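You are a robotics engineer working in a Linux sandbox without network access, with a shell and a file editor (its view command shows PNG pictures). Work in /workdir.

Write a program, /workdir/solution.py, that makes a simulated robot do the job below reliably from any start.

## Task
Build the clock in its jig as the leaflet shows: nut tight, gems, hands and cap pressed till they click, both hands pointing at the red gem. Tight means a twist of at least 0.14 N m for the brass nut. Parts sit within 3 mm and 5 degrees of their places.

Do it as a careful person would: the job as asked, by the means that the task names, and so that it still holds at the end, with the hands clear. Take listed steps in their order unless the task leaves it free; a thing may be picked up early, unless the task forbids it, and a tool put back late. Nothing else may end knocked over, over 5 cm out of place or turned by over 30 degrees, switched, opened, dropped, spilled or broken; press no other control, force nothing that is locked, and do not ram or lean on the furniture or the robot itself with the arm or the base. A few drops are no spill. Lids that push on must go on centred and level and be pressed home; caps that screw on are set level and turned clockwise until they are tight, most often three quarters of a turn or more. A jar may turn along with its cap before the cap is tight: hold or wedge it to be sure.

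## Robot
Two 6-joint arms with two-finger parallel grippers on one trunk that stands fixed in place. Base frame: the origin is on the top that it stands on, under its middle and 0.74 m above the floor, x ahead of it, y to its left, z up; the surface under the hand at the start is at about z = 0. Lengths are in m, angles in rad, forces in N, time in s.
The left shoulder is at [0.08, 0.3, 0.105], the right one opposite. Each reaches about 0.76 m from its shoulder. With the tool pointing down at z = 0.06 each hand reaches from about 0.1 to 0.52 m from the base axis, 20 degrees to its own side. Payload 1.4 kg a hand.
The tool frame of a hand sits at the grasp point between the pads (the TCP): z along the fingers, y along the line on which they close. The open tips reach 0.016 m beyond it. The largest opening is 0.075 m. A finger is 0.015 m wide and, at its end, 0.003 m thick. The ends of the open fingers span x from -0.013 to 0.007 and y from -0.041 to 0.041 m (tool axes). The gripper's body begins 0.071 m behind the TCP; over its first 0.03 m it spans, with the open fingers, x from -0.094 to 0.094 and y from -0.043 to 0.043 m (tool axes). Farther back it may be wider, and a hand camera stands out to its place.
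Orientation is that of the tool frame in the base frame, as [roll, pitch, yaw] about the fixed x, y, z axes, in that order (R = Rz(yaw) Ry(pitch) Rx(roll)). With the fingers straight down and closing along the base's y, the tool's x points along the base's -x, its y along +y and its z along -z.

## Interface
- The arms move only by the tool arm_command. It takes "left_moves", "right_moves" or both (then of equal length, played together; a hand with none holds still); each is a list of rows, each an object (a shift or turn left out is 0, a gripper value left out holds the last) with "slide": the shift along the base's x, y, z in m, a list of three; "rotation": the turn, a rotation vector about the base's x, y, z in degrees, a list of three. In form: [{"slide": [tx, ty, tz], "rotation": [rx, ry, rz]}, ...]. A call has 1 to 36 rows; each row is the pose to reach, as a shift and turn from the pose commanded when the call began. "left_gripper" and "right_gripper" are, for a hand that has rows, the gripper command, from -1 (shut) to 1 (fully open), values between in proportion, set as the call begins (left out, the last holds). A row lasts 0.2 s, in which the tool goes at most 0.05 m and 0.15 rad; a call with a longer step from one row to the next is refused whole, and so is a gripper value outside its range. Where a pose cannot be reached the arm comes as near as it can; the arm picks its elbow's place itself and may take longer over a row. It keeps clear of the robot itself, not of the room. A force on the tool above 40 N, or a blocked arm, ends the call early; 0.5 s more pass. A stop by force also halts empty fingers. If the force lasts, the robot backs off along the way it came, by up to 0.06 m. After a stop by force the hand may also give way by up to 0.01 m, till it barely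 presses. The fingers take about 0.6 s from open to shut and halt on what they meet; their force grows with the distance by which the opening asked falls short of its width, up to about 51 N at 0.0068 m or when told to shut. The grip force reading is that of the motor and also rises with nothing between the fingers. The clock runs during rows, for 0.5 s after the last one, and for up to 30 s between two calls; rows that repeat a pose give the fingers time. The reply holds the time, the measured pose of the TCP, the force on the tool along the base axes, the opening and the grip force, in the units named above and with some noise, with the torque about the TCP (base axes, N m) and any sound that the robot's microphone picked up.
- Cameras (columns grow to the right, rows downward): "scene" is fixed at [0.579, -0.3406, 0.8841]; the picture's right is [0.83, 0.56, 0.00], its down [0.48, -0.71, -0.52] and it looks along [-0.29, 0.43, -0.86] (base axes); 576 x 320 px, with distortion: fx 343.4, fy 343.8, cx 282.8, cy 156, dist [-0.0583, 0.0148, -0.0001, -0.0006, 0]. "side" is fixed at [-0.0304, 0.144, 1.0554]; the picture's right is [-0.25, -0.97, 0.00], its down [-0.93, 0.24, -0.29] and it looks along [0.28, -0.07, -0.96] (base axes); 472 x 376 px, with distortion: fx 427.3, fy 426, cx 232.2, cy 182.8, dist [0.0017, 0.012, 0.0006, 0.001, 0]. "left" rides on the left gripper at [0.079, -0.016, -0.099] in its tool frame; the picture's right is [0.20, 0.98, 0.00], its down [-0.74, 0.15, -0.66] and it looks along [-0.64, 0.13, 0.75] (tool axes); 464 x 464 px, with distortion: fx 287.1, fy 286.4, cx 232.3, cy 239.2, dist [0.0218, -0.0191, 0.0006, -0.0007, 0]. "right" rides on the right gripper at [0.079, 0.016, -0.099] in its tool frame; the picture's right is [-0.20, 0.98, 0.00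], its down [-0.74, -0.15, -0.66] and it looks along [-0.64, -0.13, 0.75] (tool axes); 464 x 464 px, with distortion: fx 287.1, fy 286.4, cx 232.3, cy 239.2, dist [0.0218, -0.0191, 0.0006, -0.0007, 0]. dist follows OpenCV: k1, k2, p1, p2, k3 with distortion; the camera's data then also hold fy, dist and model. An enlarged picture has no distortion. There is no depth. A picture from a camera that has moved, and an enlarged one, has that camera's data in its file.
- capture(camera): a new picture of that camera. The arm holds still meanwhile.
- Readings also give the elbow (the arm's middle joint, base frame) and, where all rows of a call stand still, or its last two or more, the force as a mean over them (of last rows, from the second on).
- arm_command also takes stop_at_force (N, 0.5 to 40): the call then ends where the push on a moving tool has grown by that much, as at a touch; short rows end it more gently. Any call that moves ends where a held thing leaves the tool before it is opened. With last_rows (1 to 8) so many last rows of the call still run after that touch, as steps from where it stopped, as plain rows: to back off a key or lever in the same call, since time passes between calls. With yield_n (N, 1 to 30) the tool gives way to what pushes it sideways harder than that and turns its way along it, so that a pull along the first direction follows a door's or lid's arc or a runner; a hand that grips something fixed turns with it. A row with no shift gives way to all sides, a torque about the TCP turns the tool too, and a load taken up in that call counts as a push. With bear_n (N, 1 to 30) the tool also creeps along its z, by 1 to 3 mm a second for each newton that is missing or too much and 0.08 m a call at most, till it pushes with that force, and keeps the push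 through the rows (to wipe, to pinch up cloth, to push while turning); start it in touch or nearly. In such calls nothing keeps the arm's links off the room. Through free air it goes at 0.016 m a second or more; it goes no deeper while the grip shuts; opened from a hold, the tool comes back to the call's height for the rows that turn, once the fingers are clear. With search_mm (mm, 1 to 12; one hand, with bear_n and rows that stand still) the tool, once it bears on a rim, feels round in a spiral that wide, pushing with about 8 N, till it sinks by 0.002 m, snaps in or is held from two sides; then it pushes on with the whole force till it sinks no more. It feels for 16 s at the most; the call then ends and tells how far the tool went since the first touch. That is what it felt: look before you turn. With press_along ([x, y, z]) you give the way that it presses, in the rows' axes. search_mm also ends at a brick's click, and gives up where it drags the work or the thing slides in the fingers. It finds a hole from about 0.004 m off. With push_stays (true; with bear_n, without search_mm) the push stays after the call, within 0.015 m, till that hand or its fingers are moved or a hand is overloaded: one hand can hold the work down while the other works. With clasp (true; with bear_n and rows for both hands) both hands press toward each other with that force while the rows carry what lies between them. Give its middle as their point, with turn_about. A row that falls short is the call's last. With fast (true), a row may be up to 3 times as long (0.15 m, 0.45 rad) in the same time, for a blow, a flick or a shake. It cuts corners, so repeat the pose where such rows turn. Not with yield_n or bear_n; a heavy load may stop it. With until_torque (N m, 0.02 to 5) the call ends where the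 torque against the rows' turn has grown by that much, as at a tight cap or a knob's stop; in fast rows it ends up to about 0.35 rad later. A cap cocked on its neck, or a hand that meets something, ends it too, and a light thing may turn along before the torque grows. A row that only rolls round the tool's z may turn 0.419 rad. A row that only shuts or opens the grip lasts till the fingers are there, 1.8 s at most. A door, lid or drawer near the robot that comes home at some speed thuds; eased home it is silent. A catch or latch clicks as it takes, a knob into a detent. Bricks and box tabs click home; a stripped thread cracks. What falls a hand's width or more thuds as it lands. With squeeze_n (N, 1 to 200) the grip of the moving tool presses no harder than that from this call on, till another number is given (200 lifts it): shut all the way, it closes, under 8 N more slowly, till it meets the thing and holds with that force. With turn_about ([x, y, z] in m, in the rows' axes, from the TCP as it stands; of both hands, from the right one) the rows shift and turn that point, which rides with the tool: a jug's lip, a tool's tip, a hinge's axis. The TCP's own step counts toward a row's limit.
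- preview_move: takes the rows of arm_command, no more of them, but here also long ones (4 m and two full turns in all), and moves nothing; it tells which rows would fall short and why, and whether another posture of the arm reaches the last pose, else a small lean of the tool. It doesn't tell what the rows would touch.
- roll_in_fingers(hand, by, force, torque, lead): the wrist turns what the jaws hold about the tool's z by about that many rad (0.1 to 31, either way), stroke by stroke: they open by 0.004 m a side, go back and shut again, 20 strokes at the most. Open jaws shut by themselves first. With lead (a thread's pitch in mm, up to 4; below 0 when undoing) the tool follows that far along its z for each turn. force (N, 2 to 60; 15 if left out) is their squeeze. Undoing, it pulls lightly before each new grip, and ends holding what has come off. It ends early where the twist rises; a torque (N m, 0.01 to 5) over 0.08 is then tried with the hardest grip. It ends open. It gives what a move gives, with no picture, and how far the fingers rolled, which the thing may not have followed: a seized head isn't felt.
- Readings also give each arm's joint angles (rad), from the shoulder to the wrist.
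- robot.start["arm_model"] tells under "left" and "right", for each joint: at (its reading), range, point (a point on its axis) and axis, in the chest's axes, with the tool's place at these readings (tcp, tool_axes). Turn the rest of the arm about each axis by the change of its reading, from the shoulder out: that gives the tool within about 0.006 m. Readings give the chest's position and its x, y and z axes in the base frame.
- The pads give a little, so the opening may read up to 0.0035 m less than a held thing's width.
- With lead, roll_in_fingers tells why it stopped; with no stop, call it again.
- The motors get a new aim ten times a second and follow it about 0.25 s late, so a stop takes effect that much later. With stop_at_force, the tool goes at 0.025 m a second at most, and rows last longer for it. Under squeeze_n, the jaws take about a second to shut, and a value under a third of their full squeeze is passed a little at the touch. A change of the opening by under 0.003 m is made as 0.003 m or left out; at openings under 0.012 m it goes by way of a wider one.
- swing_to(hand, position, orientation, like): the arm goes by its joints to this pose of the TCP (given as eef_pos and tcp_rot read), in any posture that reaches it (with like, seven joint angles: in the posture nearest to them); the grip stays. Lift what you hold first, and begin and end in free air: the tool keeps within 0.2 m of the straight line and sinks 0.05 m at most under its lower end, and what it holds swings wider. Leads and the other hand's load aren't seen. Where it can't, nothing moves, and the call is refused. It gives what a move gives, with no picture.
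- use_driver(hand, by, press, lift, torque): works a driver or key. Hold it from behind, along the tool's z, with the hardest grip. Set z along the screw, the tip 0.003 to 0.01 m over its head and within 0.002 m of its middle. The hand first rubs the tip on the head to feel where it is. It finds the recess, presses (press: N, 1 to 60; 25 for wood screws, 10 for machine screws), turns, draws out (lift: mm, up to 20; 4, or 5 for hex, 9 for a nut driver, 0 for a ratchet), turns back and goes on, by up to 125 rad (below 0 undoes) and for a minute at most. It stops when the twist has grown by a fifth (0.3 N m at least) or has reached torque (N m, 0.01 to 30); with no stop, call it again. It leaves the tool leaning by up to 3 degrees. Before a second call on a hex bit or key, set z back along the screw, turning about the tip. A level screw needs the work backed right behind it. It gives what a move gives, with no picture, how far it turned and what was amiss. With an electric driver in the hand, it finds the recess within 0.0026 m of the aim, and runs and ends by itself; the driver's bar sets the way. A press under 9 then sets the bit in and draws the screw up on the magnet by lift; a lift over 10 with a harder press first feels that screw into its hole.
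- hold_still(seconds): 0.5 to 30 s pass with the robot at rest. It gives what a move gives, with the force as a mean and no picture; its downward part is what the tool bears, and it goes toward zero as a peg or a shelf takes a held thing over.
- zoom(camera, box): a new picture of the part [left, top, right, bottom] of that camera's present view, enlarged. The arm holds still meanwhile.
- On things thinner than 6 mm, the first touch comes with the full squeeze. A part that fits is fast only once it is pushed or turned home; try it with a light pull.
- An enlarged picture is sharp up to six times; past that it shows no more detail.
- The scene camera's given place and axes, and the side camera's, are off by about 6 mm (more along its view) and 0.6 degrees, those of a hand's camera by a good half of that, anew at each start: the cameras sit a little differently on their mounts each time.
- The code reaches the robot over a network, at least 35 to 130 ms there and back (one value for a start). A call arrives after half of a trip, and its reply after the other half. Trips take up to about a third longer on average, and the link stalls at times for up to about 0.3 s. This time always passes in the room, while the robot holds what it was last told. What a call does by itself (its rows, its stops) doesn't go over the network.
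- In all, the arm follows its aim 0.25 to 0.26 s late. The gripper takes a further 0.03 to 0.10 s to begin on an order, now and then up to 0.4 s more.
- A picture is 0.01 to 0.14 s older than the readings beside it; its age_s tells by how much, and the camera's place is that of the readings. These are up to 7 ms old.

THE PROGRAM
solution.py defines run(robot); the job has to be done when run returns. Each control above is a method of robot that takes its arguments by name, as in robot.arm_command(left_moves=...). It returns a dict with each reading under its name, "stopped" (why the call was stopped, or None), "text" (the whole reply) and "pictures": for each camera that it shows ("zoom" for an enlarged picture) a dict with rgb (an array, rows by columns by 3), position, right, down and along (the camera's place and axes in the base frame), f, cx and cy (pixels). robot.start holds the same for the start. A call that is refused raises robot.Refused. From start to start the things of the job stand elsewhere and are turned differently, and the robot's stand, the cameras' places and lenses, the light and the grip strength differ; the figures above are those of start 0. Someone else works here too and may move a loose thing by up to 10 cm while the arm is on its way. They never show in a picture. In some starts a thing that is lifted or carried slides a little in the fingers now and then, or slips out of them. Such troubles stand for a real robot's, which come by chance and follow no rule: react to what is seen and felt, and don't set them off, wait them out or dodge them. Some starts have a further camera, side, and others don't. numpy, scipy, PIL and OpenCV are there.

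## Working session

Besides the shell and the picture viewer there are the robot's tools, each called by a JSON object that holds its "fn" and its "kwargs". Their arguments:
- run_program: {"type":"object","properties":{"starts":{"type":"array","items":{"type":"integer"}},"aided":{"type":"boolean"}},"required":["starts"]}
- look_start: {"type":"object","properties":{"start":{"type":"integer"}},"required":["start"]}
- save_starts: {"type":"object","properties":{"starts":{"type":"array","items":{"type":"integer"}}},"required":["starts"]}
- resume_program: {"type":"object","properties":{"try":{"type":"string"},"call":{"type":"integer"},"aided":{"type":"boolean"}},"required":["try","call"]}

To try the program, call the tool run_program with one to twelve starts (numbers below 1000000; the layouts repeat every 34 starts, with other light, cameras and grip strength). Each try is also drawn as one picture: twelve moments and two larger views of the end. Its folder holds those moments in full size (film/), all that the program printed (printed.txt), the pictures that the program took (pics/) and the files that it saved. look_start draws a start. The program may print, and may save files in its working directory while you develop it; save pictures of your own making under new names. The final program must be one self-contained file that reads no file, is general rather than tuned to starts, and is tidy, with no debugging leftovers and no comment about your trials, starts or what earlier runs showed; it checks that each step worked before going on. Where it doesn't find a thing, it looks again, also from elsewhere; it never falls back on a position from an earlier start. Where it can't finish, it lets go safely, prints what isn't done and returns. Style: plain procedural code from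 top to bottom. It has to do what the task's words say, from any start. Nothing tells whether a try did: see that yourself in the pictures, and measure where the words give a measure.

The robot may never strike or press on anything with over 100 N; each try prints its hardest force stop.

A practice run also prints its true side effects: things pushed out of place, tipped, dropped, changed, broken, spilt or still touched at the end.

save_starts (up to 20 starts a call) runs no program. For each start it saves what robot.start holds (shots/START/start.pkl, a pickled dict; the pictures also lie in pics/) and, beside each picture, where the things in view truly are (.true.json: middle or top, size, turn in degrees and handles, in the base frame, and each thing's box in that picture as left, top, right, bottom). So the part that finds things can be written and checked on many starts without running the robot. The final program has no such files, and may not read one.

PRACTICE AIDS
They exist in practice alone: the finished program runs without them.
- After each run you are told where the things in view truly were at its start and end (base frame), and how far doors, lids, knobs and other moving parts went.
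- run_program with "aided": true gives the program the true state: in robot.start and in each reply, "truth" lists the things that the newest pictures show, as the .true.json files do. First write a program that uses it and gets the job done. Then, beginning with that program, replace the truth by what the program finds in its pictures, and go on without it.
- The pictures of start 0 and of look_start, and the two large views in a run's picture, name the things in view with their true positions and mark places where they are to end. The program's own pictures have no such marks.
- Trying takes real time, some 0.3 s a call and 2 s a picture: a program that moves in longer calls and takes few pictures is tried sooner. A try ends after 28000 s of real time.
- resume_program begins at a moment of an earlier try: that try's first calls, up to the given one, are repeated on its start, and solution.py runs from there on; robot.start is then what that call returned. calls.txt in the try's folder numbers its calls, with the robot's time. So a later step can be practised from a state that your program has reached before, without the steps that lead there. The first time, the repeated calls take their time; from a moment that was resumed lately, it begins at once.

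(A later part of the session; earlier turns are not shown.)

```bash
cd /workdir; ls; wc -l src/*.py; cat mk.sh dev.py res.py
```

```text
__pycache__
a1.py
a2.py
a3.py
a4.py
a5.py
a6.py
a7.py
a8.py
blob.py
c1.py
c2.py
cam0.py
d1.py
d2.py
dev.py
exp.py
f1.py
f2.py
f3.py
f4.py
f5.py
f6.py
f7.py
h1.py
h2.py
j1.py
j2.py
lib0.py
log.txt
m1.py
mk.sh
mont.py
pics
replay.py
res.py
runs
s1.py
s2.py
shapefit.py
shots
solution.py
src
start0
t1.py
t2.py
t3.py
t4.py
t5.py
t6.py
t7.py
tab.py
tab2.py
v
vis.py
   90 src/10_geometry.py
   40 src/15_shapes.py
   45 src/16_parts.py
  127 src/20_arm.py
  291 src/30_vision.py
   58 src/35_table.py
  118 src/37_moving.py
  110 src/40_survey.py
  154 src/45_small.py
   71 src/50_search.py
  131 src/60_plan.py
  178 src/70_handle.py
   48 src/75_dial.py
 1461 total
#!/bin/bash
# mk.sh [experiment]: concatenates the sources into solution.py
cd /workdir
if [ -n "$1" ]; then cat src/*.py dev.py "$@" > solution.py; else cat src/*.py > solution.py; fi
python3 -m py_compile solution.py
import pickle, time, base64, zlib, traceback
LOG=open('log.txt','w'); REC=open('rec.pkl','wb'); CALLS=[0]; T0=time.time()
def fmt(x):
    if isinstance(x,np.ndarray): return np.round(x,1).tolist() if x.ndim==1 else where(x)
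    return round(float(x),2) if isinstance(x,(float,np.floating)) else x
def where(T): return '(%.1f %.1f %.1f y%.1f t%.1f)'%(*T[:3,3]/MM,yaw_of(T)/DEG,tilt_of(T)/DEG)
def log(*a): print('[%d %ds]'%(CALLS[0],time.time()-T0),*[fmt(x) for x in a],file=LOG,flush=True)
def dm(d): return 'r%s s%s'%(np.round(d[:3]/DEG,1).tolist(),np.round(d[3:]/MM,1).tolist())
def slim(r): return {**r,'pictures':{k:{**p,'rgb':None} for k,p in r.get('pictures',{}).items()}}
plain_call=call
def call(control,**a):
    if CALLS[0]==0 and REC.tell()==0: pickle.dump(robot.start,REC)
    CALLS[0]+=1
    try: r=plain_call(control,**a)
    except Trouble as e:
        pickle.dump((control,a,str(e)),REC); REC.flush(); log('REFUSED',e); raise
    pickle.dump((control,a,slim(r)),REC); REC.flush()
    extra={k:v for k,v in r.items() if 'cx and cy' not in k and not k.startswith(HANDS+('chest',)) and k not in('text','clock','pictures','truth','arm_model','taken') and v is not None}
    if extra: log('  >',control,{k:v for k,v in a.items() if 'moves' not in k},extra)
    return r
STATE=('things','fixes','arm_error','mount_error','mount_given','table_colour','opening','lenses','reading','read_pose')
def checkpoint(name):
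    log('CHECKPOINT',name); pickle.dump({k:globals()[k] for k in STATE},open('state_%d.pkl'%CALLS[0],'wb'))
def resume(r):
    global robot
    robot=r; log('start keys',[k for k in r.start if not k.startswith(HANDS)],r.start.get('clock'))
    st=pickle.loads(zlib.decompress(base64.b64decode(BLOB)))
    key=min(st,key=lambda k:abs(k-r.start.get('clock',k))); s=st[key]
    for k,v in s.items(): globals()[k]=v
    take_readings(r.start); checkpoint('resumed')
# res.py run:call [run:call ...] -> blob.py with the checkpoints, keyed by clock
from vis import *
import zlib,base64
out={}
for a in sys.argv[1:]:
    run,n=a.split(':'); n=int(n); R=state(run,n)
    for c in R.calls[:n]:
        if isinstance(c[2],dict): take_readings(c[2])
    clock=[c[2]['clock'] for c in R.calls[:n] if isinstance(c[2],dict) and 'clock' in c[2]][-1]
    out[clock]=pickle.loads(pickle.dumps({k:globals()[k] for k in ('things','arm_error','mount_error','mount_given','table_colour','opening','lenses','reading','read_pose')}))
    print(a,'-> call',len(open(R.dir+'/calls.txt').readlines())-len(R.calls)+n,clock,[(t.kind,t.fixed) for t in things if t.fixed])
open('blob.py','w').write('BLOB=%r\n'%base64.b64encode(zlib.compress(pickle.dumps(out))))
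```

```bash
cd /workdir; cat src/00* src/10_geometry.py src/15_shapes.py src/16_parts.py src/20_arm.py
```

```text
"""Builds the sunflower clock of the leaflet with two arms and the cameras on their hands."""
from types import SimpleNamespace as Record

import cv2
import numpy as np
from scipy.optimize import least_squares
from scipy.spatial import ConvexHull
from scipy.spatial.transform import Rotation

MM = 0.001
DEG = np.pi / 180
UP = np.array([0.0, 0.0, 1.0])
HANDS = ("left", "right")


class Trouble(Exception):
    """A step did not work."""


# ---------------------------------------------------------------- poses (4 x 4 matrices)

def unit(v):
    return v / np.maximum(np.linalg.norm(v, axis=-1, keepdims=True), 1e-12)


def wrap(angle):
    return (angle + np.pi) % (2 * np.pi) - np.pi


def pose(rotation=None, position=(0, 0, 0)):
    T = np.eye(4)
    if rotation is not None:
        T[:3, :3] = rotation
    T[:3, 3] = position
    return T


def turn(vector):
    return cv2.Rodrigues(np.asarray(vector, float))[0]


def turn_of(rotation):
    return Rotation.from_matrix(rotation).as_rotvec()


def turn_onto(a, b):
    """The smallest rotation that takes direction a to direction b."""
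    axis = np.cross(a, b)
    return turn(unit(axis) * np.arctan2(np.linalg.norm(axis), np.dot(a, b)))


def level(position, yaw=0.0):
    return pose(turn(UP * yaw), position)


def yaw_of(T):
    return np.arctan2(T[1, 0], T[0, 0])


def tilt_of(T):
    return np.arccos(np.clip(T[2, 2], -1, 1))


def inverse(T):
    return pose(T[:3, :3].T, -T[:3, :3].T @ T[:3, 3])


def placed(T, points):
    return np.asarray(points, float) @ T[:3, :3].T + T[:3, 3]


def shifted(T, shift):
    return pose(T[:3, :3], T[:3, 3] + shift)


def nudged(T, x):
    """T turned about its own origin by x[:3] and shifted by x[3:], in the outer axes."""
    return pose(turn(x[:3]) @ T[:3, :3], T[:3, 3] + x[3:6])


def difference(A, B):
    """The turn and shift that take B to A."""
    return np.r_[turn_of(A[:3, :3] @ B[:3, :3].T), A[:3, 3] - B[:3, 3]]


def circle(radius, z=0.0, count=24):
    a = np.arange(count) * 2 * np.pi / count
    return np.c_[radius * np.cos(a), radius * np.sin(a), np.full(count, z)]




# ---------------------------------------------------------------- shapes: lists of convex solids and flat marks, in mm

def solid(colour, points):
    points = np.asarray(points, float) * MM
    planes = ConvexHull(points).equations
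    return Record(colour=colour, points=points, planes=planes[np.unique(planes.round(5), axis=0, return_index=True)[1]])


def mark(colour, outline, z):
    """A flat patch that faces up. Its outline runs anticlockwise."""
    return Record(colour=colour, points=np.c_[np.asarray(outline)[:, :2], np.full(len(outline), z)] * MM, planes=None)


def lathe(colour, *rings, at=(0, 0)):
    return solid(colour, np.concatenate([circle(radius, z, 32) + [*at, 0] for radius, z in rings]))


def spot(colour, radius, z, at=(0, 0)):
    return mark(colour, circle(radius) + [*at, 0], z)


def oblong(x0, x1, y0, y1, corner=0.0):
    middles = ((x1 - corner, y1 - corner), (x0 + corner, y1 - corner), (x0 + corner, y0 + corner), (x1 - corner, y0 + corner))
    return np.array([(x + corner * np.cos(a), y + corner * np.sin(a)) for i, (x, y) in enumerate(middles)
                     for a in (i + np.linspace(0, 1, 5 if corner else 1)) * np.pi / 2])


def prism(colour, outline, bottom, top):
    return solid(colour, [(x, y, z) for z in (bottom, top) for x, y in outline])


def mosaic(colour, inside, z, cell=2.8):
    """The patch of the dial's tiles whose middles pass the test inside(radius, angle)."""
    x, y = np.meshgrid(*2 * [(np.arange(68) - 33.5) * cell])
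    tiles = np.kron(inside(np.hypot(x, y), np.arctan2(y, x)), np.ones((6, 6))).astype(np.uint8)
    outline = max(cv2.findContours(tiles, cv2.RETR_EXTERNAL, cv2.CHAIN_APPROX_SIMPLE)[0], key=len)[::-1, 0]
    return mark(colour, (np.round((outline + 0.5) / 6) - 34) * cell, z)


def gripper_shape(gap):
    """The two finger tips, the two finger roots and the body, in the tool frame."""
    def section(z, x0, x1, y0, y1):
        return [(x, gap / 2 / MM + y, z) for x in (x0, x1) for y in (y0, y1)]
    knee = section(-11.3, -28, 7, 0.65, 7.7)
    parts = (section(16, -6, 6.5, 0, 3) + knee, knee + section(-58, 7.5, 7.6, 3.9, 27) + section(-35, -53.6, -53, 3.4, 13) + section(-58, -53.6, -53, 3.4, 13))
    return [solid("black", np.array(part) * [1, side, 1]) for part in parts for side in (1, -1)] + [prism(None, oblong(-94, 8, -72, 72), -100, -56)]


def gem_shape(colour):
    return [lathe("brass", (1.3, -4), (2.5, -2), (2.4, 0)), lathe("brass", (7.4, 0), (8, 0.6), (8, 8)),
            lathe(colour, (7.5, 8), (6.5, 10.7), (4, 13.2))]


def hand_shape(colour, bore, *half_blade):
    return [lathe(colour, (7, 0), (7, 8)), prism(colour, [*half_blade, *[(x, -y) for x, y in half_blade]], 1.5, 3.2), spot(None, bore, 8)]


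BASE_TOP, POCKET_FLOOR, PLATE_TOP, TRAY_TOP, BOARD_TOP, POST_TOP, PEDESTAL_TOP = np.array([40, 20, 14, 12, 8, 18, 30]) * MM
GEM_RING, PEG_RADIUS, DIAL_RADIUS = np.array([76, 50, 95]) * MM
HALF_POCKET = [(24.5, 27.5), (8, 27.5), (8, 47.7), (-20, 47.7), (-20, 27.5), (-36.6, 27.5)]

SHAPES = {
    "base": [prism("pine", oblong(-94, 94, -94, 94), 4, 14), prism("oak", oblong(-75, 75, -75, 75, 12), 14, 39.3),
             mark(None, oblong(-75, 75, -75, 75, 12), 40), mark(None, HALF_POCKET + [(x, -y) for x, y in HALF_POCKET[::-1]], 39.5),
             lathe("brass", (2.2, 40), (2.2, 43), (1.2, 44.5), at=(50, 0)),
             *[prism(None, oblong(76, 91.6, -38, 38) @ turn(UP * k * np.pi / 2)[:2, :2], 14, 25) for k in range(4)]],
    "tray": [prism("pine", oblong(-60, 60, -80, 80, 4), 0, 12), *[spot(None, 2.8, 12, (x, y)) for x in (-40, 0, 40) for y in (-60, -20, 20, 60)]],
    "board": [prism("pine", oblong(-56, 56, -111, 111), 0, 8)],
    "movement": [prism(None, oblong(-36, 24, -27, 27, 2.6), 0, 16), mark("label", oblong(-32.2, -20, -23.1, 23.1), 16.1),
                 lathe("brass", (4, 16), (4, 33), (3, 34)), lathe("steel", (2.5, 34), (2.5, 41.3), (1.8, 42)), lathe("steel", (1.25, 42), (1.25, 54.5))],
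    "dial": [lathe(None, (95, 0), (95, 3.8)), mosaic("white", lambda r, a: r < 87.3, 4), mosaic("navy", lambda r, a: r < 64.4, 4),
             mosaic("yellow", lambda r, a: r < 47 + 10.5 * np.abs(np.sin(6 * a)) ** 1.5, 4),
             mosaic("orange", lambda r, a: r < 29.75 + 11.25 * np.abs(np.cos(6 * a)) ** 0.7, 4), mosaic("brown", lambda r, a: r < 19.4, 4)],
    "rubber washer": [lathe("rubber", (12, 0), (12, 4)), spot(None, 4.6, 4)],
    "steel washer": [lathe(None, (11, 0), (11, 1.8)), spot("steel", 11, 2), spot(None, 4.85, 2)],
    "nut": [lathe("brass", (10.3, 0), (10.9, 0.6), (10.9, 7.4), (10.3, 8)), spot(None, 4.85, 8)],
    "hour hand": hand_shape("black", 3, (6, 3), (27.7, 6.2), (42, 0.8)),
    "minute hand": hand_shape("white", 1.6, (6, 2.6), (40, 4), (62, 0.5)),
    "cap": [lathe("brass", (6.5, 0), (6.5, 8)), lathe("purple", (5.85, 8), (4.95, 10.2), (3.15, 12))],
    **{colour + " gem": gem_shape(colour) for colour in ("red", "blue", "green", "pink")},
    "gem": gem_shape(None),
    "pedestal": [lathe(None, (46, 0), (46, 30))],
}


# ---------------------------------------------------------------- the arms

ARM_BASE = {"left": np.array([0.06, 0.3, 0.0]), "right": np.array([0.06, -0.3, 0.0])}
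SHOULDER_OUT, SHOULDER_UP = 0.02, 0.105
LINKS, FOREARM_RISE = np.array([0.2640, 0.2522, 0.0740]), 1.8110
WRIST_IN_TOOL = np.array([-0.044, 0.0, -0.1663])
FINGERS_DOWN = np.diag([-1.0, 1.0, -1.0])
JOINT_LOW = np.array([-2.5, -1.536, 0.035, -1.536, -1.536, -2.059])
JOINT_HIGH = np.array([2.5, 2.059, 3.054, 1.536, 1.536, 2.059])
FULL_GAP = 0.075

robot = None
reading = {}
read_pose = {}
arm_error = {hand: np.zeros(12) for hand in HANDS}  # of the six joints, then the turn and shift of the arm's foot
opening = {hand: FULL_GAP for hand in HANDS}


def forward(q):
    """The tool's pose from the arm's foot. q: bearing, shoulder, elbow, wrist pitch, swing, roll."""
    rises = np.array([np.pi / 2 - q[1], FOREARM_RISE - q[1] - q[2], np.pi / 2 - q[1] - q[2] - q[3]])
    out, up = SHOULDER_OUT + LINKS @ np.cos(rises), SHOULDER_UP + LINKS @ np.sin(rises)
    R = turn(UP * q[0]) @ turn([0, q[1] + q[2] + q[3] - np.pi, 0]) @ turn([q[4], 0, 0]) @ turn(UP * q[5]) @ FINGERS_DOWN
    return pose(R, [out * np.cos(q[0]), out * np.sin(q[0]), up] - R @ WRIST_IN_TOOL)


def backward(T):
    """The joint angles for a pose from the arm's foot, and the room left before the elbow is nearly straight."""
    upper, fore, link = LINKS
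    wrist = placed(T, WRIST_IN_TOOL)
    bearing = np.arctan2(wrist[1], wrist[0])
    R = turn(-UP * bearing) @ T[:3, :3] @ FINGERS_DOWN
    pitch, swing, roll = np.arctan2(R[0, 2], R[2, 2]), -np.arcsin(np.clip(R[1, 2], -1, 1)), np.arctan2(R[1, 0], R[1, 1])
    out = np.hypot(wrist[0], wrist[1]) - SHOULDER_OUT + link * np.sin(pitch)
    up = wrist[2] - SHOULDER_UP + link * np.cos(pitch)
    span = np.hypot(out, up)
    at_shoulder = np.arccos(np.clip((upper ** 2 + span ** 2 - fore ** 2) / (2 * upper * span), -1, 1))
    at_wrist = np.arccos(np.clip((fore ** 2 + span ** 2 - upper ** 2) / (2 * fore * span), -1, 1))
    shoulder = np.pi / 2 - np.arctan2(up, out) - at_shoulder
    elbow = FOREARM_RISE - np.pi / 2 + at_shoulder + at_wrist
    stretch = at_shoulder + at_wrist - 0.3 - 10 * max(span - upper - fore, 0)
    return np.array([bearing, shoulder, elbow, pitch + np.pi - shoulder - elbow, swing, roll]), stretch


def foot_of(hand, error):
    return nudged(pose(None, ARM_BASE[hand]), error[6:])


def pose_at(hand, q):
    """Where the tool truly is when the motors stand at q."""
    return foot_of(hand, arm_error[hand]) @ forward(q + arm_error[hand][:6])


def joints_for(hand, T):
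    """The motor angles that put the tool at T, and the room left to the nearest limit (below 0: out of reach)."""
    q, stretch = backward(inverse(foot_of(hand, arm_error[hand])) @ T)
    q -= arm_error[hand][:6]
    return q, min(np.min(q - JOINT_LOW), np.min(JOINT_HIGH - q), stretch)


def motor_angles(hand, read):
    return backward(shifted(read, -ARM_BASE[hand]))[0]


def as_read(hand, T):
    return shifted(forward(joints_for(hand, T)[0]), ARM_BASE[hand])


def take_readings(reply):
    reading.update({key: value for key, value in reply.items() if key.startswith(HANDS)})
    for hand in HANDS:
        if hand + "_eef_pos" in reply:
            read_pose[hand] = pose(Rotation.from_euler("xyz", reply[hand + "_tcp_rot"]).as_matrix(), reply[hand + "_eef_pos"])


def tool(hand):
    return pose_at(hand, motor_angles(hand, read_pose[hand]))


def hand_turn(heading, lean=0.0, side=0.0):
    """Fingers down with the camera looking along heading, then leaned ahead and aside."""
    return turn(UP * heading) @ turn([side, 0, 0]) @ turn([0, -lean, 0]) @ FINGERS_DOWN


def call(control, **arguments):
    try:
        reply = getattr(robot, control)(**arguments)
    except robot.Refused as refusal:
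        raise Trouble(f"{control} was refused: {refusal}")
    take_readings(reply)
    return reply


def command(hand, steps, gap=None, **options):
    """One arm_command. Each step is a turn and a shift from the present pose."""
    rows = [{"rotation": (np.asarray(s[:3]) / DEG).tolist(), "slide": np.asarray(s[3:], float).tolist()} for s in steps]
    if gap is not None:
        opening[hand] = gap
        options[hand + "_gripper"] = float(np.clip(2 * gap / FULL_GAP - 1, -1, 1))
    reply = call("arm_command", **{hand + "_moves": rows}, **options)
    if reply["stopped"] and not options.keys() & {"bear_n", "until_torque", "stop_at_force"}:
        raise Trouble(reply["stopped"])
    return reply


def between(A, B, stride, twist):
    """Poses on the straight way from A to B, A left out."""
    d = difference(B, A)
    count = int(np.ceil(max(np.linalg.norm(d[3:]) / stride, np.linalg.norm(d[:3]) / twist, 1)))
    return [nudged(A, d * (i + 1) / count) for i in range(count)]


def follow(hand, poses, stride=0.04, rest=2, **options):
    """Takes the tool through these true poses."""
    way = [read_pose[hand]]
    for T in poses:
        way += between(way[-1], as_read(hand, T), stride, 0.38 if options.get("fast") else 0.13)
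    way += way[-1:] * rest
    for first in range(0, len(way) - 1, 36):
        reply = command(hand, [difference(T, way[first]) for T in way[first + 1:first + 37]], **options)
        if reply["stopped"]:
            break
    return reply

cat: 'src/00*': No such file or directory
```

```bash
cd /workdir; cat src/30_vision.py src/35_table.py
```

```text
# ---------------------------------------------------------------- pictures

# Hue and its spread in degrees; saturation where it starts, is full, and ends; brightness from and to (the table's is 1).
COLOURS = {
    "red": (358, 13, 0.40, 0.65, 2, 0.2, 9), "pink": (340, 15, 0.12, 0.32, 0.7, 0.45, 9),
    "blue": (222, 18, 0.20, 0.50, 2, 0.15, 9), "green": (135, 30, 0.15, 0.45, 2, 0.1, 9),
    "purple": (282, 26, 0.15, 0.42, 2, 0.15, 9), "label": (108, 16, 0.30, 0.55, 2, 0.35, 9),
    "rubber": (5, 11, 0.45, 0.70, 2, 0.3, 9), "brass": (40, 14, 0.22, 0.82, 2, 0.15, 9),
    "steel": (0, 999, -1, 0, 0.27, 0.3, 9), "black": (0, 999, -1, 0, 0.4, 0, 0.55), "white": (0, 999, -1, 0, 0.22, 0.85, 9),
    "pine": (35, 10, 0.18, 0.32, 0.55, 0.4, 9), "oak": (29, 8, 0.40, 0.56, 0.78, 0.25, 9),
    "navy": (228, 25, 0.20, 0.45, 2, 0.1, 1.1), "yellow": (50, 9, 0.45, 0.70, 2, 0.5, 9),
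    "orange": (29, 10, 0.60, 0.85, 2, 0.7, 9), "brown": (20, 13, 0.35, 0.60, 2, 0.1, 0.8),
}

mount_given = {}
mount_error = {hand: np.zeros(6) for hand in HANDS}
table_colour = {}


def camera_pose(picture):
    axes = np.array([picture["right"], picture["down"], picture["along"]], float).T
    return pose(Rotation.from_matrix(axes).as_matrix(), picture["position"])


def mount(hand):
    return nudged(np.eye(4), mount_error[hand]) @ mount_given[hand]


def view_of(camera, picture):
    view = Record(camera=camera, raw=picture["rgb"].astype(np.float32), given=camera_pose(picture),
                  K=np.array([[picture["f"], 0, picture["cx"]], [0, picture.get("fy", picture["f"]), picture["cy"]], [0, 0, 1]]),
                  dist=np.array(picture.get("dist", np.zeros(5)), float), gap=reading.get(camera + "_finger_gap"))
    return refreshed(view)


def refreshed(view):
    """Applies what is known by now of the arm, the camera's mount and its colour cast."""
    view.rgb = view.raw / table_colour.get(view.camera, np.float32(130))
    view.T, view.gripper = view.given, []
    if view.camera in HANDS:
        view.q = motor_angles(view.camera, view.given @ inverse(mount_given[view.camera]))
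        view.tool = pose_at(view.camera, view.q)
        view.T = view.tool @ mount(view.camera)
        view.gripper = gripper_shape(view.gap)
    view.eye = view.T[:3, 3]
    return view


def project(view, points):
    local = (np.asarray(points, float) - view.eye) @ view.T[:3, :3]
    flat = local[..., :2] / np.maximum(local[..., 2:], 1e-3)
    x, y = flat[..., 0], flat[..., 1]
    k1, k2, p1, p2 = view.dist[:4]
    r2 = np.minimum(x * x + y * y, 2.0)
    grow = 1 + k1 * r2 + k2 * r2 * r2
    bent = np.stack([x * grow + 2 * p1 * x * y + p2 * (r2 + 2 * x * x), y * grow + 2 * p2 * x * y + p1 * (r2 + 2 * y * y)], -1)
    return bent * view.K.diagonal()[:2] + view.K[:2, 2]


def on_plane(view, pixels, z):
    flat = cv2.undistortPoints(np.asarray(pixels, float).reshape(-1, 1, 2), view.K, view.dist).reshape(-1, 2)
    rays = np.c_[flat, np.ones(len(flat))] @ view.T[:3, :3].T
    return view.eye + rays * ((z - view.eye[2]) / np.minimum(rays[:, 2:], -1e-3))


def pixel_size(view, point):
    return max((point - view.eye) @ view.T[:3, 2], 0.02) / view.K[0, 0]


def sample(view, pixels):
    pixels = pixels.astype(np.float32)
    return cv2.remap(view.rgb, pixels[..., 0], pixels[..., 1], cv2.INTER_LINEAR, borderMode=cv2.BORDER_REPLICATE)


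def likeness(rgb, colour):
    """From 0 to 1: how well each pixel has this colour."""
    hue, spread, faint, full, vivid, dark, bright = COLOURS[colour]
    h, s, v = np.moveaxis(cv2.cvtColor(np.ascontiguousarray(rgb, np.float32), cv2.COLOR_RGB2HSV), -1, 0)
    v = np.log(np.maximum(v, 0.01))
    margins = [(spread - np.abs((h - hue + 180) % 360 - 180)) / 6, (s - faint) / (full - faint) - 0.5, (vivid - s) / 0.12,
               (v - float(np.log(dark + 0.002))) / 0.5, (float(np.log(bright)) - v) / 0.5]
    return np.clip(np.min(margins, axis=0) + 0.5, 0, 1)


def blocked(eye, points, solids, margin=0.0, reach=1.0):
    """Which of the lines of sight from the eye to the points meet one of the solids."""
    hit = np.zeros(len(points), bool)
    for piece in solids:
        if piece.planes is not None:
            rate = (points - eye) @ piece.planes[:, :3].T + 1e-15
            crossing = (margin - piece.planes[:, 3] - piece.planes[:, :3] @ eye) / rate
            hit |= np.where(rate < 0, crossing, 0).max(1) < np.minimum(np.where(rate > 0, crossing, 9).min(1), reach)
    return hit


def in_sight(view, points, margin=0.7 * MM):
    pixels = project(view, points)
    seen = np.all((pixels > 2) & (pixels < np.array(view.rgb.shape[1::-1]) - 3), axis=1)
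    if view.gripper:
        back = inverse(view.tool)
        seen[seen] = ~blocked(placed(back, view.eye), placed(back, points[seen]), view.gripper, margin)
    return seen


# ---------------------------------------------------------------- fitting a shape to a picture

def outline_of(view, shape, T, count=300):
    """Points on the edges of the shape that face the camera, with their outward normals in the picture and colours."""
    eye = placed(inverse(T), view.eye)
    loops = []
    for piece in shape:
        corners = piece.points
        if piece.planes is not None:
            corners = corners[cv2.convexHull(project(view, placed(T, corners)).astype(np.float32), clockwise=True, returnPoints=False)[:, 0]]
        elif eye[2] < corners[0, 2]:
            continue
        corners = np.r_[corners, corners[:1]]
        loops.append((piece, corners, np.r_[0, np.cumsum(np.linalg.norm(np.diff(corners, axis=0), axis=1))]))
    spacing = max(sum(way[-1] for _, _, way in loops) / count, 1.5 * pixel_size(view, T[:3, 3]))
    points, normals, colours = [], [], []
    for piece, corners, way in loops:
        at = np.arange(min(spacing, way[-1]) / 2, way[-1], spacing)
        here, ahead = (np.stack([np.interp(s, way, c) for c in corners.T], 1) for s in (at, at + 0.01 * MM))
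        others = [other for other in shape if other is not piece]
        free = ~blocked(eye, here, others, -0.1 * MM)
        if piece.colour:
            free &= ~blocked(eye, here, [other for other in others if other.colour == piece.colour and piece.planes is not None], 0.1 * MM, 9)
        along = unit(project(view, placed(T, ahead[free])) - project(view, placed(T, here[free])))
        points.append(placed(T, here[free]))
        normals.append(along[:, ::-1] * [-1, 1])
        colours += [piece.colour or ""] * free.sum()
    return np.concatenate(points), np.concatenate(normals), np.array(colours)


def grid(reach, step):
    """Shifts within reach along each axis."""
    axes = [np.arange(-np.floor(r / step + 0.01), np.floor(r / step + 0.01) + 1) * step for r in reach]
    return np.stack(np.meshgrid(*axes), -1).reshape(-1, 3)


def open_pixels(view):
    """1 where the picture shows something other than the gripper."""
    mask = np.ones(view.rgb.shape[:2], np.uint8)
    for piece in view.gripper:
        cv2.fillConvexPoly(mask, cv2.convexHull(project(view, placed(view.tool, piece.points)).round().astype(np.int32)), 0)
    return cv2.erode(mask, np.ones((5, 5), np.uint8))


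def match(view, shape, starts, shifts, step, count=120):
    """Tries each start with each shift. For each start: how well the colours fill the outline, and the best pose."""
    width = max(0.7 * step / pixel_size(view, starts[0][:3, 3]), 1.0)
    visible = open_pixels(view).astype(np.float32)
    maps = {colour: cv2.GaussianBlur(likeness(view.rgb, colour), (0, 0), 0.5 * width) for colour in {piece.colour for piece in shape} - {None}}
    found = []
    for T in starts:
        points, normals, colours = outline_of(view, shape, T, count)
        total, seen = 0.0, 0.0
        for colour in set(colours) - {""}:
            pixels = project(view, points[colours == colour] + shifts[:, None]).astype(np.float32)
            across = (normals[colours == colour] * width).astype(np.float32)
            inner, outer, shown = (cv2.remap(image, at, None, cv2.INTER_LINEAR) for image, at in
                                   ((maps[colour], pixels - across), (maps[colour], pixels + across), (visible, pixels)))
            total, seen = total + np.sum((inner - outer) * shown, axis=1), seen + shown.sum(1)
        score = total / np.maximum(seen, 0.6 * np.sum(colours != ""))
        found.append((score.max(), shifted(T, shifts[score.argmax()])))
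    return sorted(found, key=lambda entry: -entry[0])


def seek_edges(view, pixels, normals, colours, reach):
    """How far along each normal the picture's edge lies, within reach, and from 0 to 1 how clear it is."""
    step = max(reach / 8, 0.5)
    half, side = max(int(round(0.9 / step)), 1), 6
    offsets = np.arange(-int(reach / step) - 1 - side, int(reach / step) + 2 + side) * step
    lines = pixels[:, None] + normals[:, None] * offsets[:, None]
    rgb = np.mean([sample(view, lines + k * step * normals[:, None, ::-1] * [-1, 1]) for k in (-1, 0, 1)], axis=0)
    tone = np.log(rgb + 0.12)
    tone -= 0.6 * tone.mean(-1, keepdims=True)
    score = np.linalg.norm(np.roll(tone, half, 1) - np.roll(tone, -half, 1), axis=-1)[:, side:-side]
    weight = np.full(score.shape, 0.7)
    for colour in set(colours) - {""}:
        like = likeness(rgb[colours == colour], colour)
        fall = np.mean([np.roll(like, k, 1) - np.roll(like, -k, 1) for k in range(half, side + 1)], axis=0)[:, side:-side]
        weight[colours == colour] = np.clip(0.15 + 1.7 * fall, 0.02, 1)
    offsets, rows = offsets[side:-side], np.arange(len(score))
    peaks = (score[:, 1:-1] >= score[:, :-2]) & (score[:, 1:-1] >= score[:, 2:])
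    strength = (score / (score + 0.08) * weight)[:, 1:-1] * peaks
    best = np.argmax(strength * np.exp(-0.7 * (offsets[1:-1] / reach) ** 2), axis=1)
    before, peak, after = (score[rows, best + i] for i in range(3))
    fraction = np.clip(0.5 * (after - before) / (2 * peak - before - after + 1e-9), -0.5, 0.5)
    return offsets[best + 1] + fraction * step, np.clip(1.6 * strength[rows, best], 0, 1)


def fit(views, shape, start, slack, reach, axes=np.eye(3), count=300, expected=None, size_doubt=0.0):
    """Moves the shape from start till its edges lie on those in the views.

    slack: how far (rad and m, about and along the axes) it may lie from the expected pose, or else from start.
    reach: how far edges are sought at first. The result's quality runs from 0 to 1.
    """
    prior = np.eye(8)  # the last two unknowns are how much blur swells all outlines, and how much larger the thing looks than it is
    prior[:6, :6] = np.kron(np.eye(2), axes.T) / np.asarray(slack)[:, None]
    T = start
    for scale in (1, 1, 0.6, 0.4, 0.25, 0.15, 0.1, 0.1):
        rows, misses, weights, spans = [], [], [], []
        for view in views:
            points, normals, colours = outline_of(view, shape, T, count)
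            seen = in_sight(view, points)
            if seen.sum() < 8:
                continue
            points, normals, colours = points[seen], normals[seen], colours[seen]
            pixels = project(view, points)
            size = pixel_size(view, T[:3, 3])
            span = max(scale * reach / size, 1.5, 0.6 * MM / size)
            miss, clear = seek_edges(view, pixels, normals, colours, span)
            slope = np.stack([np.sum((project(view, points + 1e-5 * e) - pixels) * normals, 1) for e in np.eye(3)], 1) / 1e-5
            noise = max(0.7, 0.12 * MM / size)
            arms = points - T[:3, 3]
            swell = np.full(len(slope), max(0.2, 0.1 * MM / size))
            rows.append(np.c_[np.cross(arms, slope), slope, swell, size_doubt * np.sum(arms * slope, axis=1)] / noise)
            misses.append(miss / noise)
            weights.append(clear)
            spans.append(np.full(len(miss), span / noise))
        if not rows:
            return Record(T=start, quality=0.0, knowledge=np.zeros((6, 6)))
        rows, misses, weights, spans = (np.concatenate(part) for part in (rows, misses, weights, spans))
        move, pull = np.zeros(8), prior.T @ prior @ np.r_[difference(start if expected is None else expected, T), 0, 0]
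        for _ in range(4):
            trust = weights / (1 + ((misses - rows @ move) / (0.35 * spans)) ** 2)
            knowledge = rows.T @ (rows * trust[:, None])
            move = np.linalg.solve(knowledge + prior.T @ prior, rows.T @ (trust * misses) + pull)
        T = nudged(T, move)
    return Record(T=T, quality=float(np.mean(trust)), knowledge=knowledge[:6, :6])


# ---------------------------------------------------------------- calibration

fixes = []


def find_fingers(views):
    """Sets the camera's place on its hand by where the finger tips show."""
    shifts = []
    for view in views:
        tips, T, bare = view.gripper[:2], view.tool, Record(**{**vars(view), "gripper": []})
        start = match(bare, tips, [T], grid([0.010, 0.010, 0.020], 2 * MM) @ view.T[:3, :3].T, 2 * MM)[0][1]
        found = fit([bare], tips, start, [1e-4] * 3 + [0.01] * 3, 2.5 * MM)
        if found.quality > 0.45:
            shifts.append((inverse(found.T) @ T)[:3, 3])
    if not shifts:
        raise Trouble(f"the {views[0].camera} camera does not show the fingers")
    mount_error[views[0].camera][3:] += np.median(shifts, axis=0)


def add_fix(view, thing, found):
    """Keeps where a view showed a thing that lies level at a known height."""
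    spread = [0.2 * DEG] * 3 + [1 * MM + 0.003 * np.linalg.norm(found.T[:3, 3] - view.eye)] * 3
    covariance = 6 * np.linalg.inv(found.knowledge + np.eye(6)) + np.diag(spread) ** 2
    fixes.append(Record(hand=view.camera, q=view.q, thing=thing,
                        seen=inverse(view.T) @ found.T, weight=np.linalg.inv(np.linalg.cholesky(covariance))))


def calibrate():
    """Finds the errors of the arms and the tilts of their cameras with which all fixes agree, and where the things then lie."""
    seen = list({id(fix.thing): fix.thing for fix in fixes}.values())
    index = {id(thing): 30 + 3 * i for i, thing in enumerate(seen)}
    likely = np.tile(np.r_[[2.5 * DEG] * 6, [0.8 * DEG] * 2, 0.1 * DEG, [4 * MM] * 3, [0.3 * DEG] * 3], 2)

    def place(x, thing):
        i = index[id(thing)]
        return level([x[i], x[i + 1], thing.T[2, 3]], x[i + 2])

    def misses(x):
        errors = {hand: x[15 * i:15 * i + 15] for i, hand in enumerate(HANDS)}
        feet = {hand: foot_of(hand, errors[hand][:12]) for hand in HANDS}
        mounts = {hand: pose(turn(errors[hand][12:]), mount_error[hand][3:]) @ mount_given[hand] for hand in HANDS}
        shown = np.array([feet[fix.hand] @ forward(fix.q + errors[fix.hand][:6]) @ mounts[fix.hand] @ fix.seen for fix in fixes])
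        meant = np.array([place(x, fix.thing) for fix in fixes])
        apart = np.c_[turn_of(shown[:, :3, :3] @ meant[:, :3, :3].transpose(0, 2, 1)), (shown - meant)[:, :3, 3]]
        return np.concatenate([x[:30] / likely] + [fix.weight @ d for fix, d in zip(fixes, apart)])

    if not fixes:
        return
    x = np.concatenate([np.r_[arm_error[hand], mount_error[hand][:3]] for hand in HANDS] + [[*thing.T[:2, 3], yaw_of(thing.T)] for thing in seen])
    for loss in ("soft_l1", "cauchy"):
        x = least_squares(misses, x, loss=loss, f_scale=2.0, x_scale=0.01, max_nfev=15, ftol=1e-4).x
    for i, hand in enumerate(HANDS):
        arm_error[hand], mount_error[hand][:3] = x[15 * i:15 * i + 12], x[15 * i + 12:15 * i + 15]
    for thing in seen:
        thing.T = place(x, thing)
    return misses(x)[30:].reshape(-1, 6)


# ---------------------------------------------------------------- what lies on the table, as a map of heights

MAP_CORNER, MAP_CELLS = np.array([-0.2, -0.9]), (1100, 1800)
POSTS = [(-32, 81), (-32, 31), (-32, -19), (-32, -69), (28, 86), (28, -14)]
ROBOT_FEET = [lathe(None, (52, 0), (52, 30)), lathe(None, (35, 0), (35, 400)),
              *[piece for y in (300, -300) for piece in (prism(None, oblong(20, 100, y - 102, y + 102), 0, 5), lathe(None, (48, 0), (48, 200), at=(60, y)))]]
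# What stands with a thing without being part of its shape. The leaflet leans behind the jig, the lantern kit stands to its right.
AROUND = {
    "base": [prism(None, oblong(-14, 14, -116, 116), 0, 8),
             *[prism(None, oblong(185 + 0.3 * z, 400, -190, 290), 0, z + 20) for z in range(0, 300, 20)],
             prism(None, oblong(-80, 400, -900, -425), 0, 18), prism(None, oblong(-70, 400, -900, -440), 0, 135), prism(None, oblong(110, 400, -900, -440), 0, 175)],
    "board": [lathe(None, (6, 8), (6, 18), at=at) for at in POSTS],
}

things = []


def all_of(kind):
    return [thing for thing in things if thing.kind == kind]


def the(kind):
    if not all_of(kind):
        raise Trouble(f"the {kind} was not found")
    return all_of(kind)[0]


def note(kind, T):
    things.append(Record(kind=kind, T=T, fixed=False, misses=0))
    return things[-1]


def forget(thing):
    things[:] = [rest for rest in things if rest is not thing]


def cells(points):
    return np.clip(np.round((np.asarray(points)[..., :2] - MAP_CORNER) / MM), 0, np.array(MAP_CELLS) - 1).astype(np.int32)


def height_map(among, widen=0.0):
    """The greatest height over each square mm, with every outline widened."""
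    bodies = [piece.points for piece in ROBOT_FEET] + [
        placed(thing.T, piece.points) for thing in among for piece in SHAPES[thing.kind] + AROUND.get(thing.kind, []) if piece.planes is not None]
    heights = np.zeros(MAP_CELLS, np.float32)
    for points in sorted(bodies, key=lambda points: points[:, 2].max()):
        outline = cv2.convexHull(cells(points)[:, ::-1].copy())
        cv2.fillConvexPoly(heights, outline, points[:, 2].max())
        if widen:
            cv2.polylines(heights, [outline], True, points[:, 2].max(), int(2 * widen / MM))
    return heights


def height_at(heights, points):
    at = cells(points)
    return heights[at[..., 0], at[..., 1]]
```

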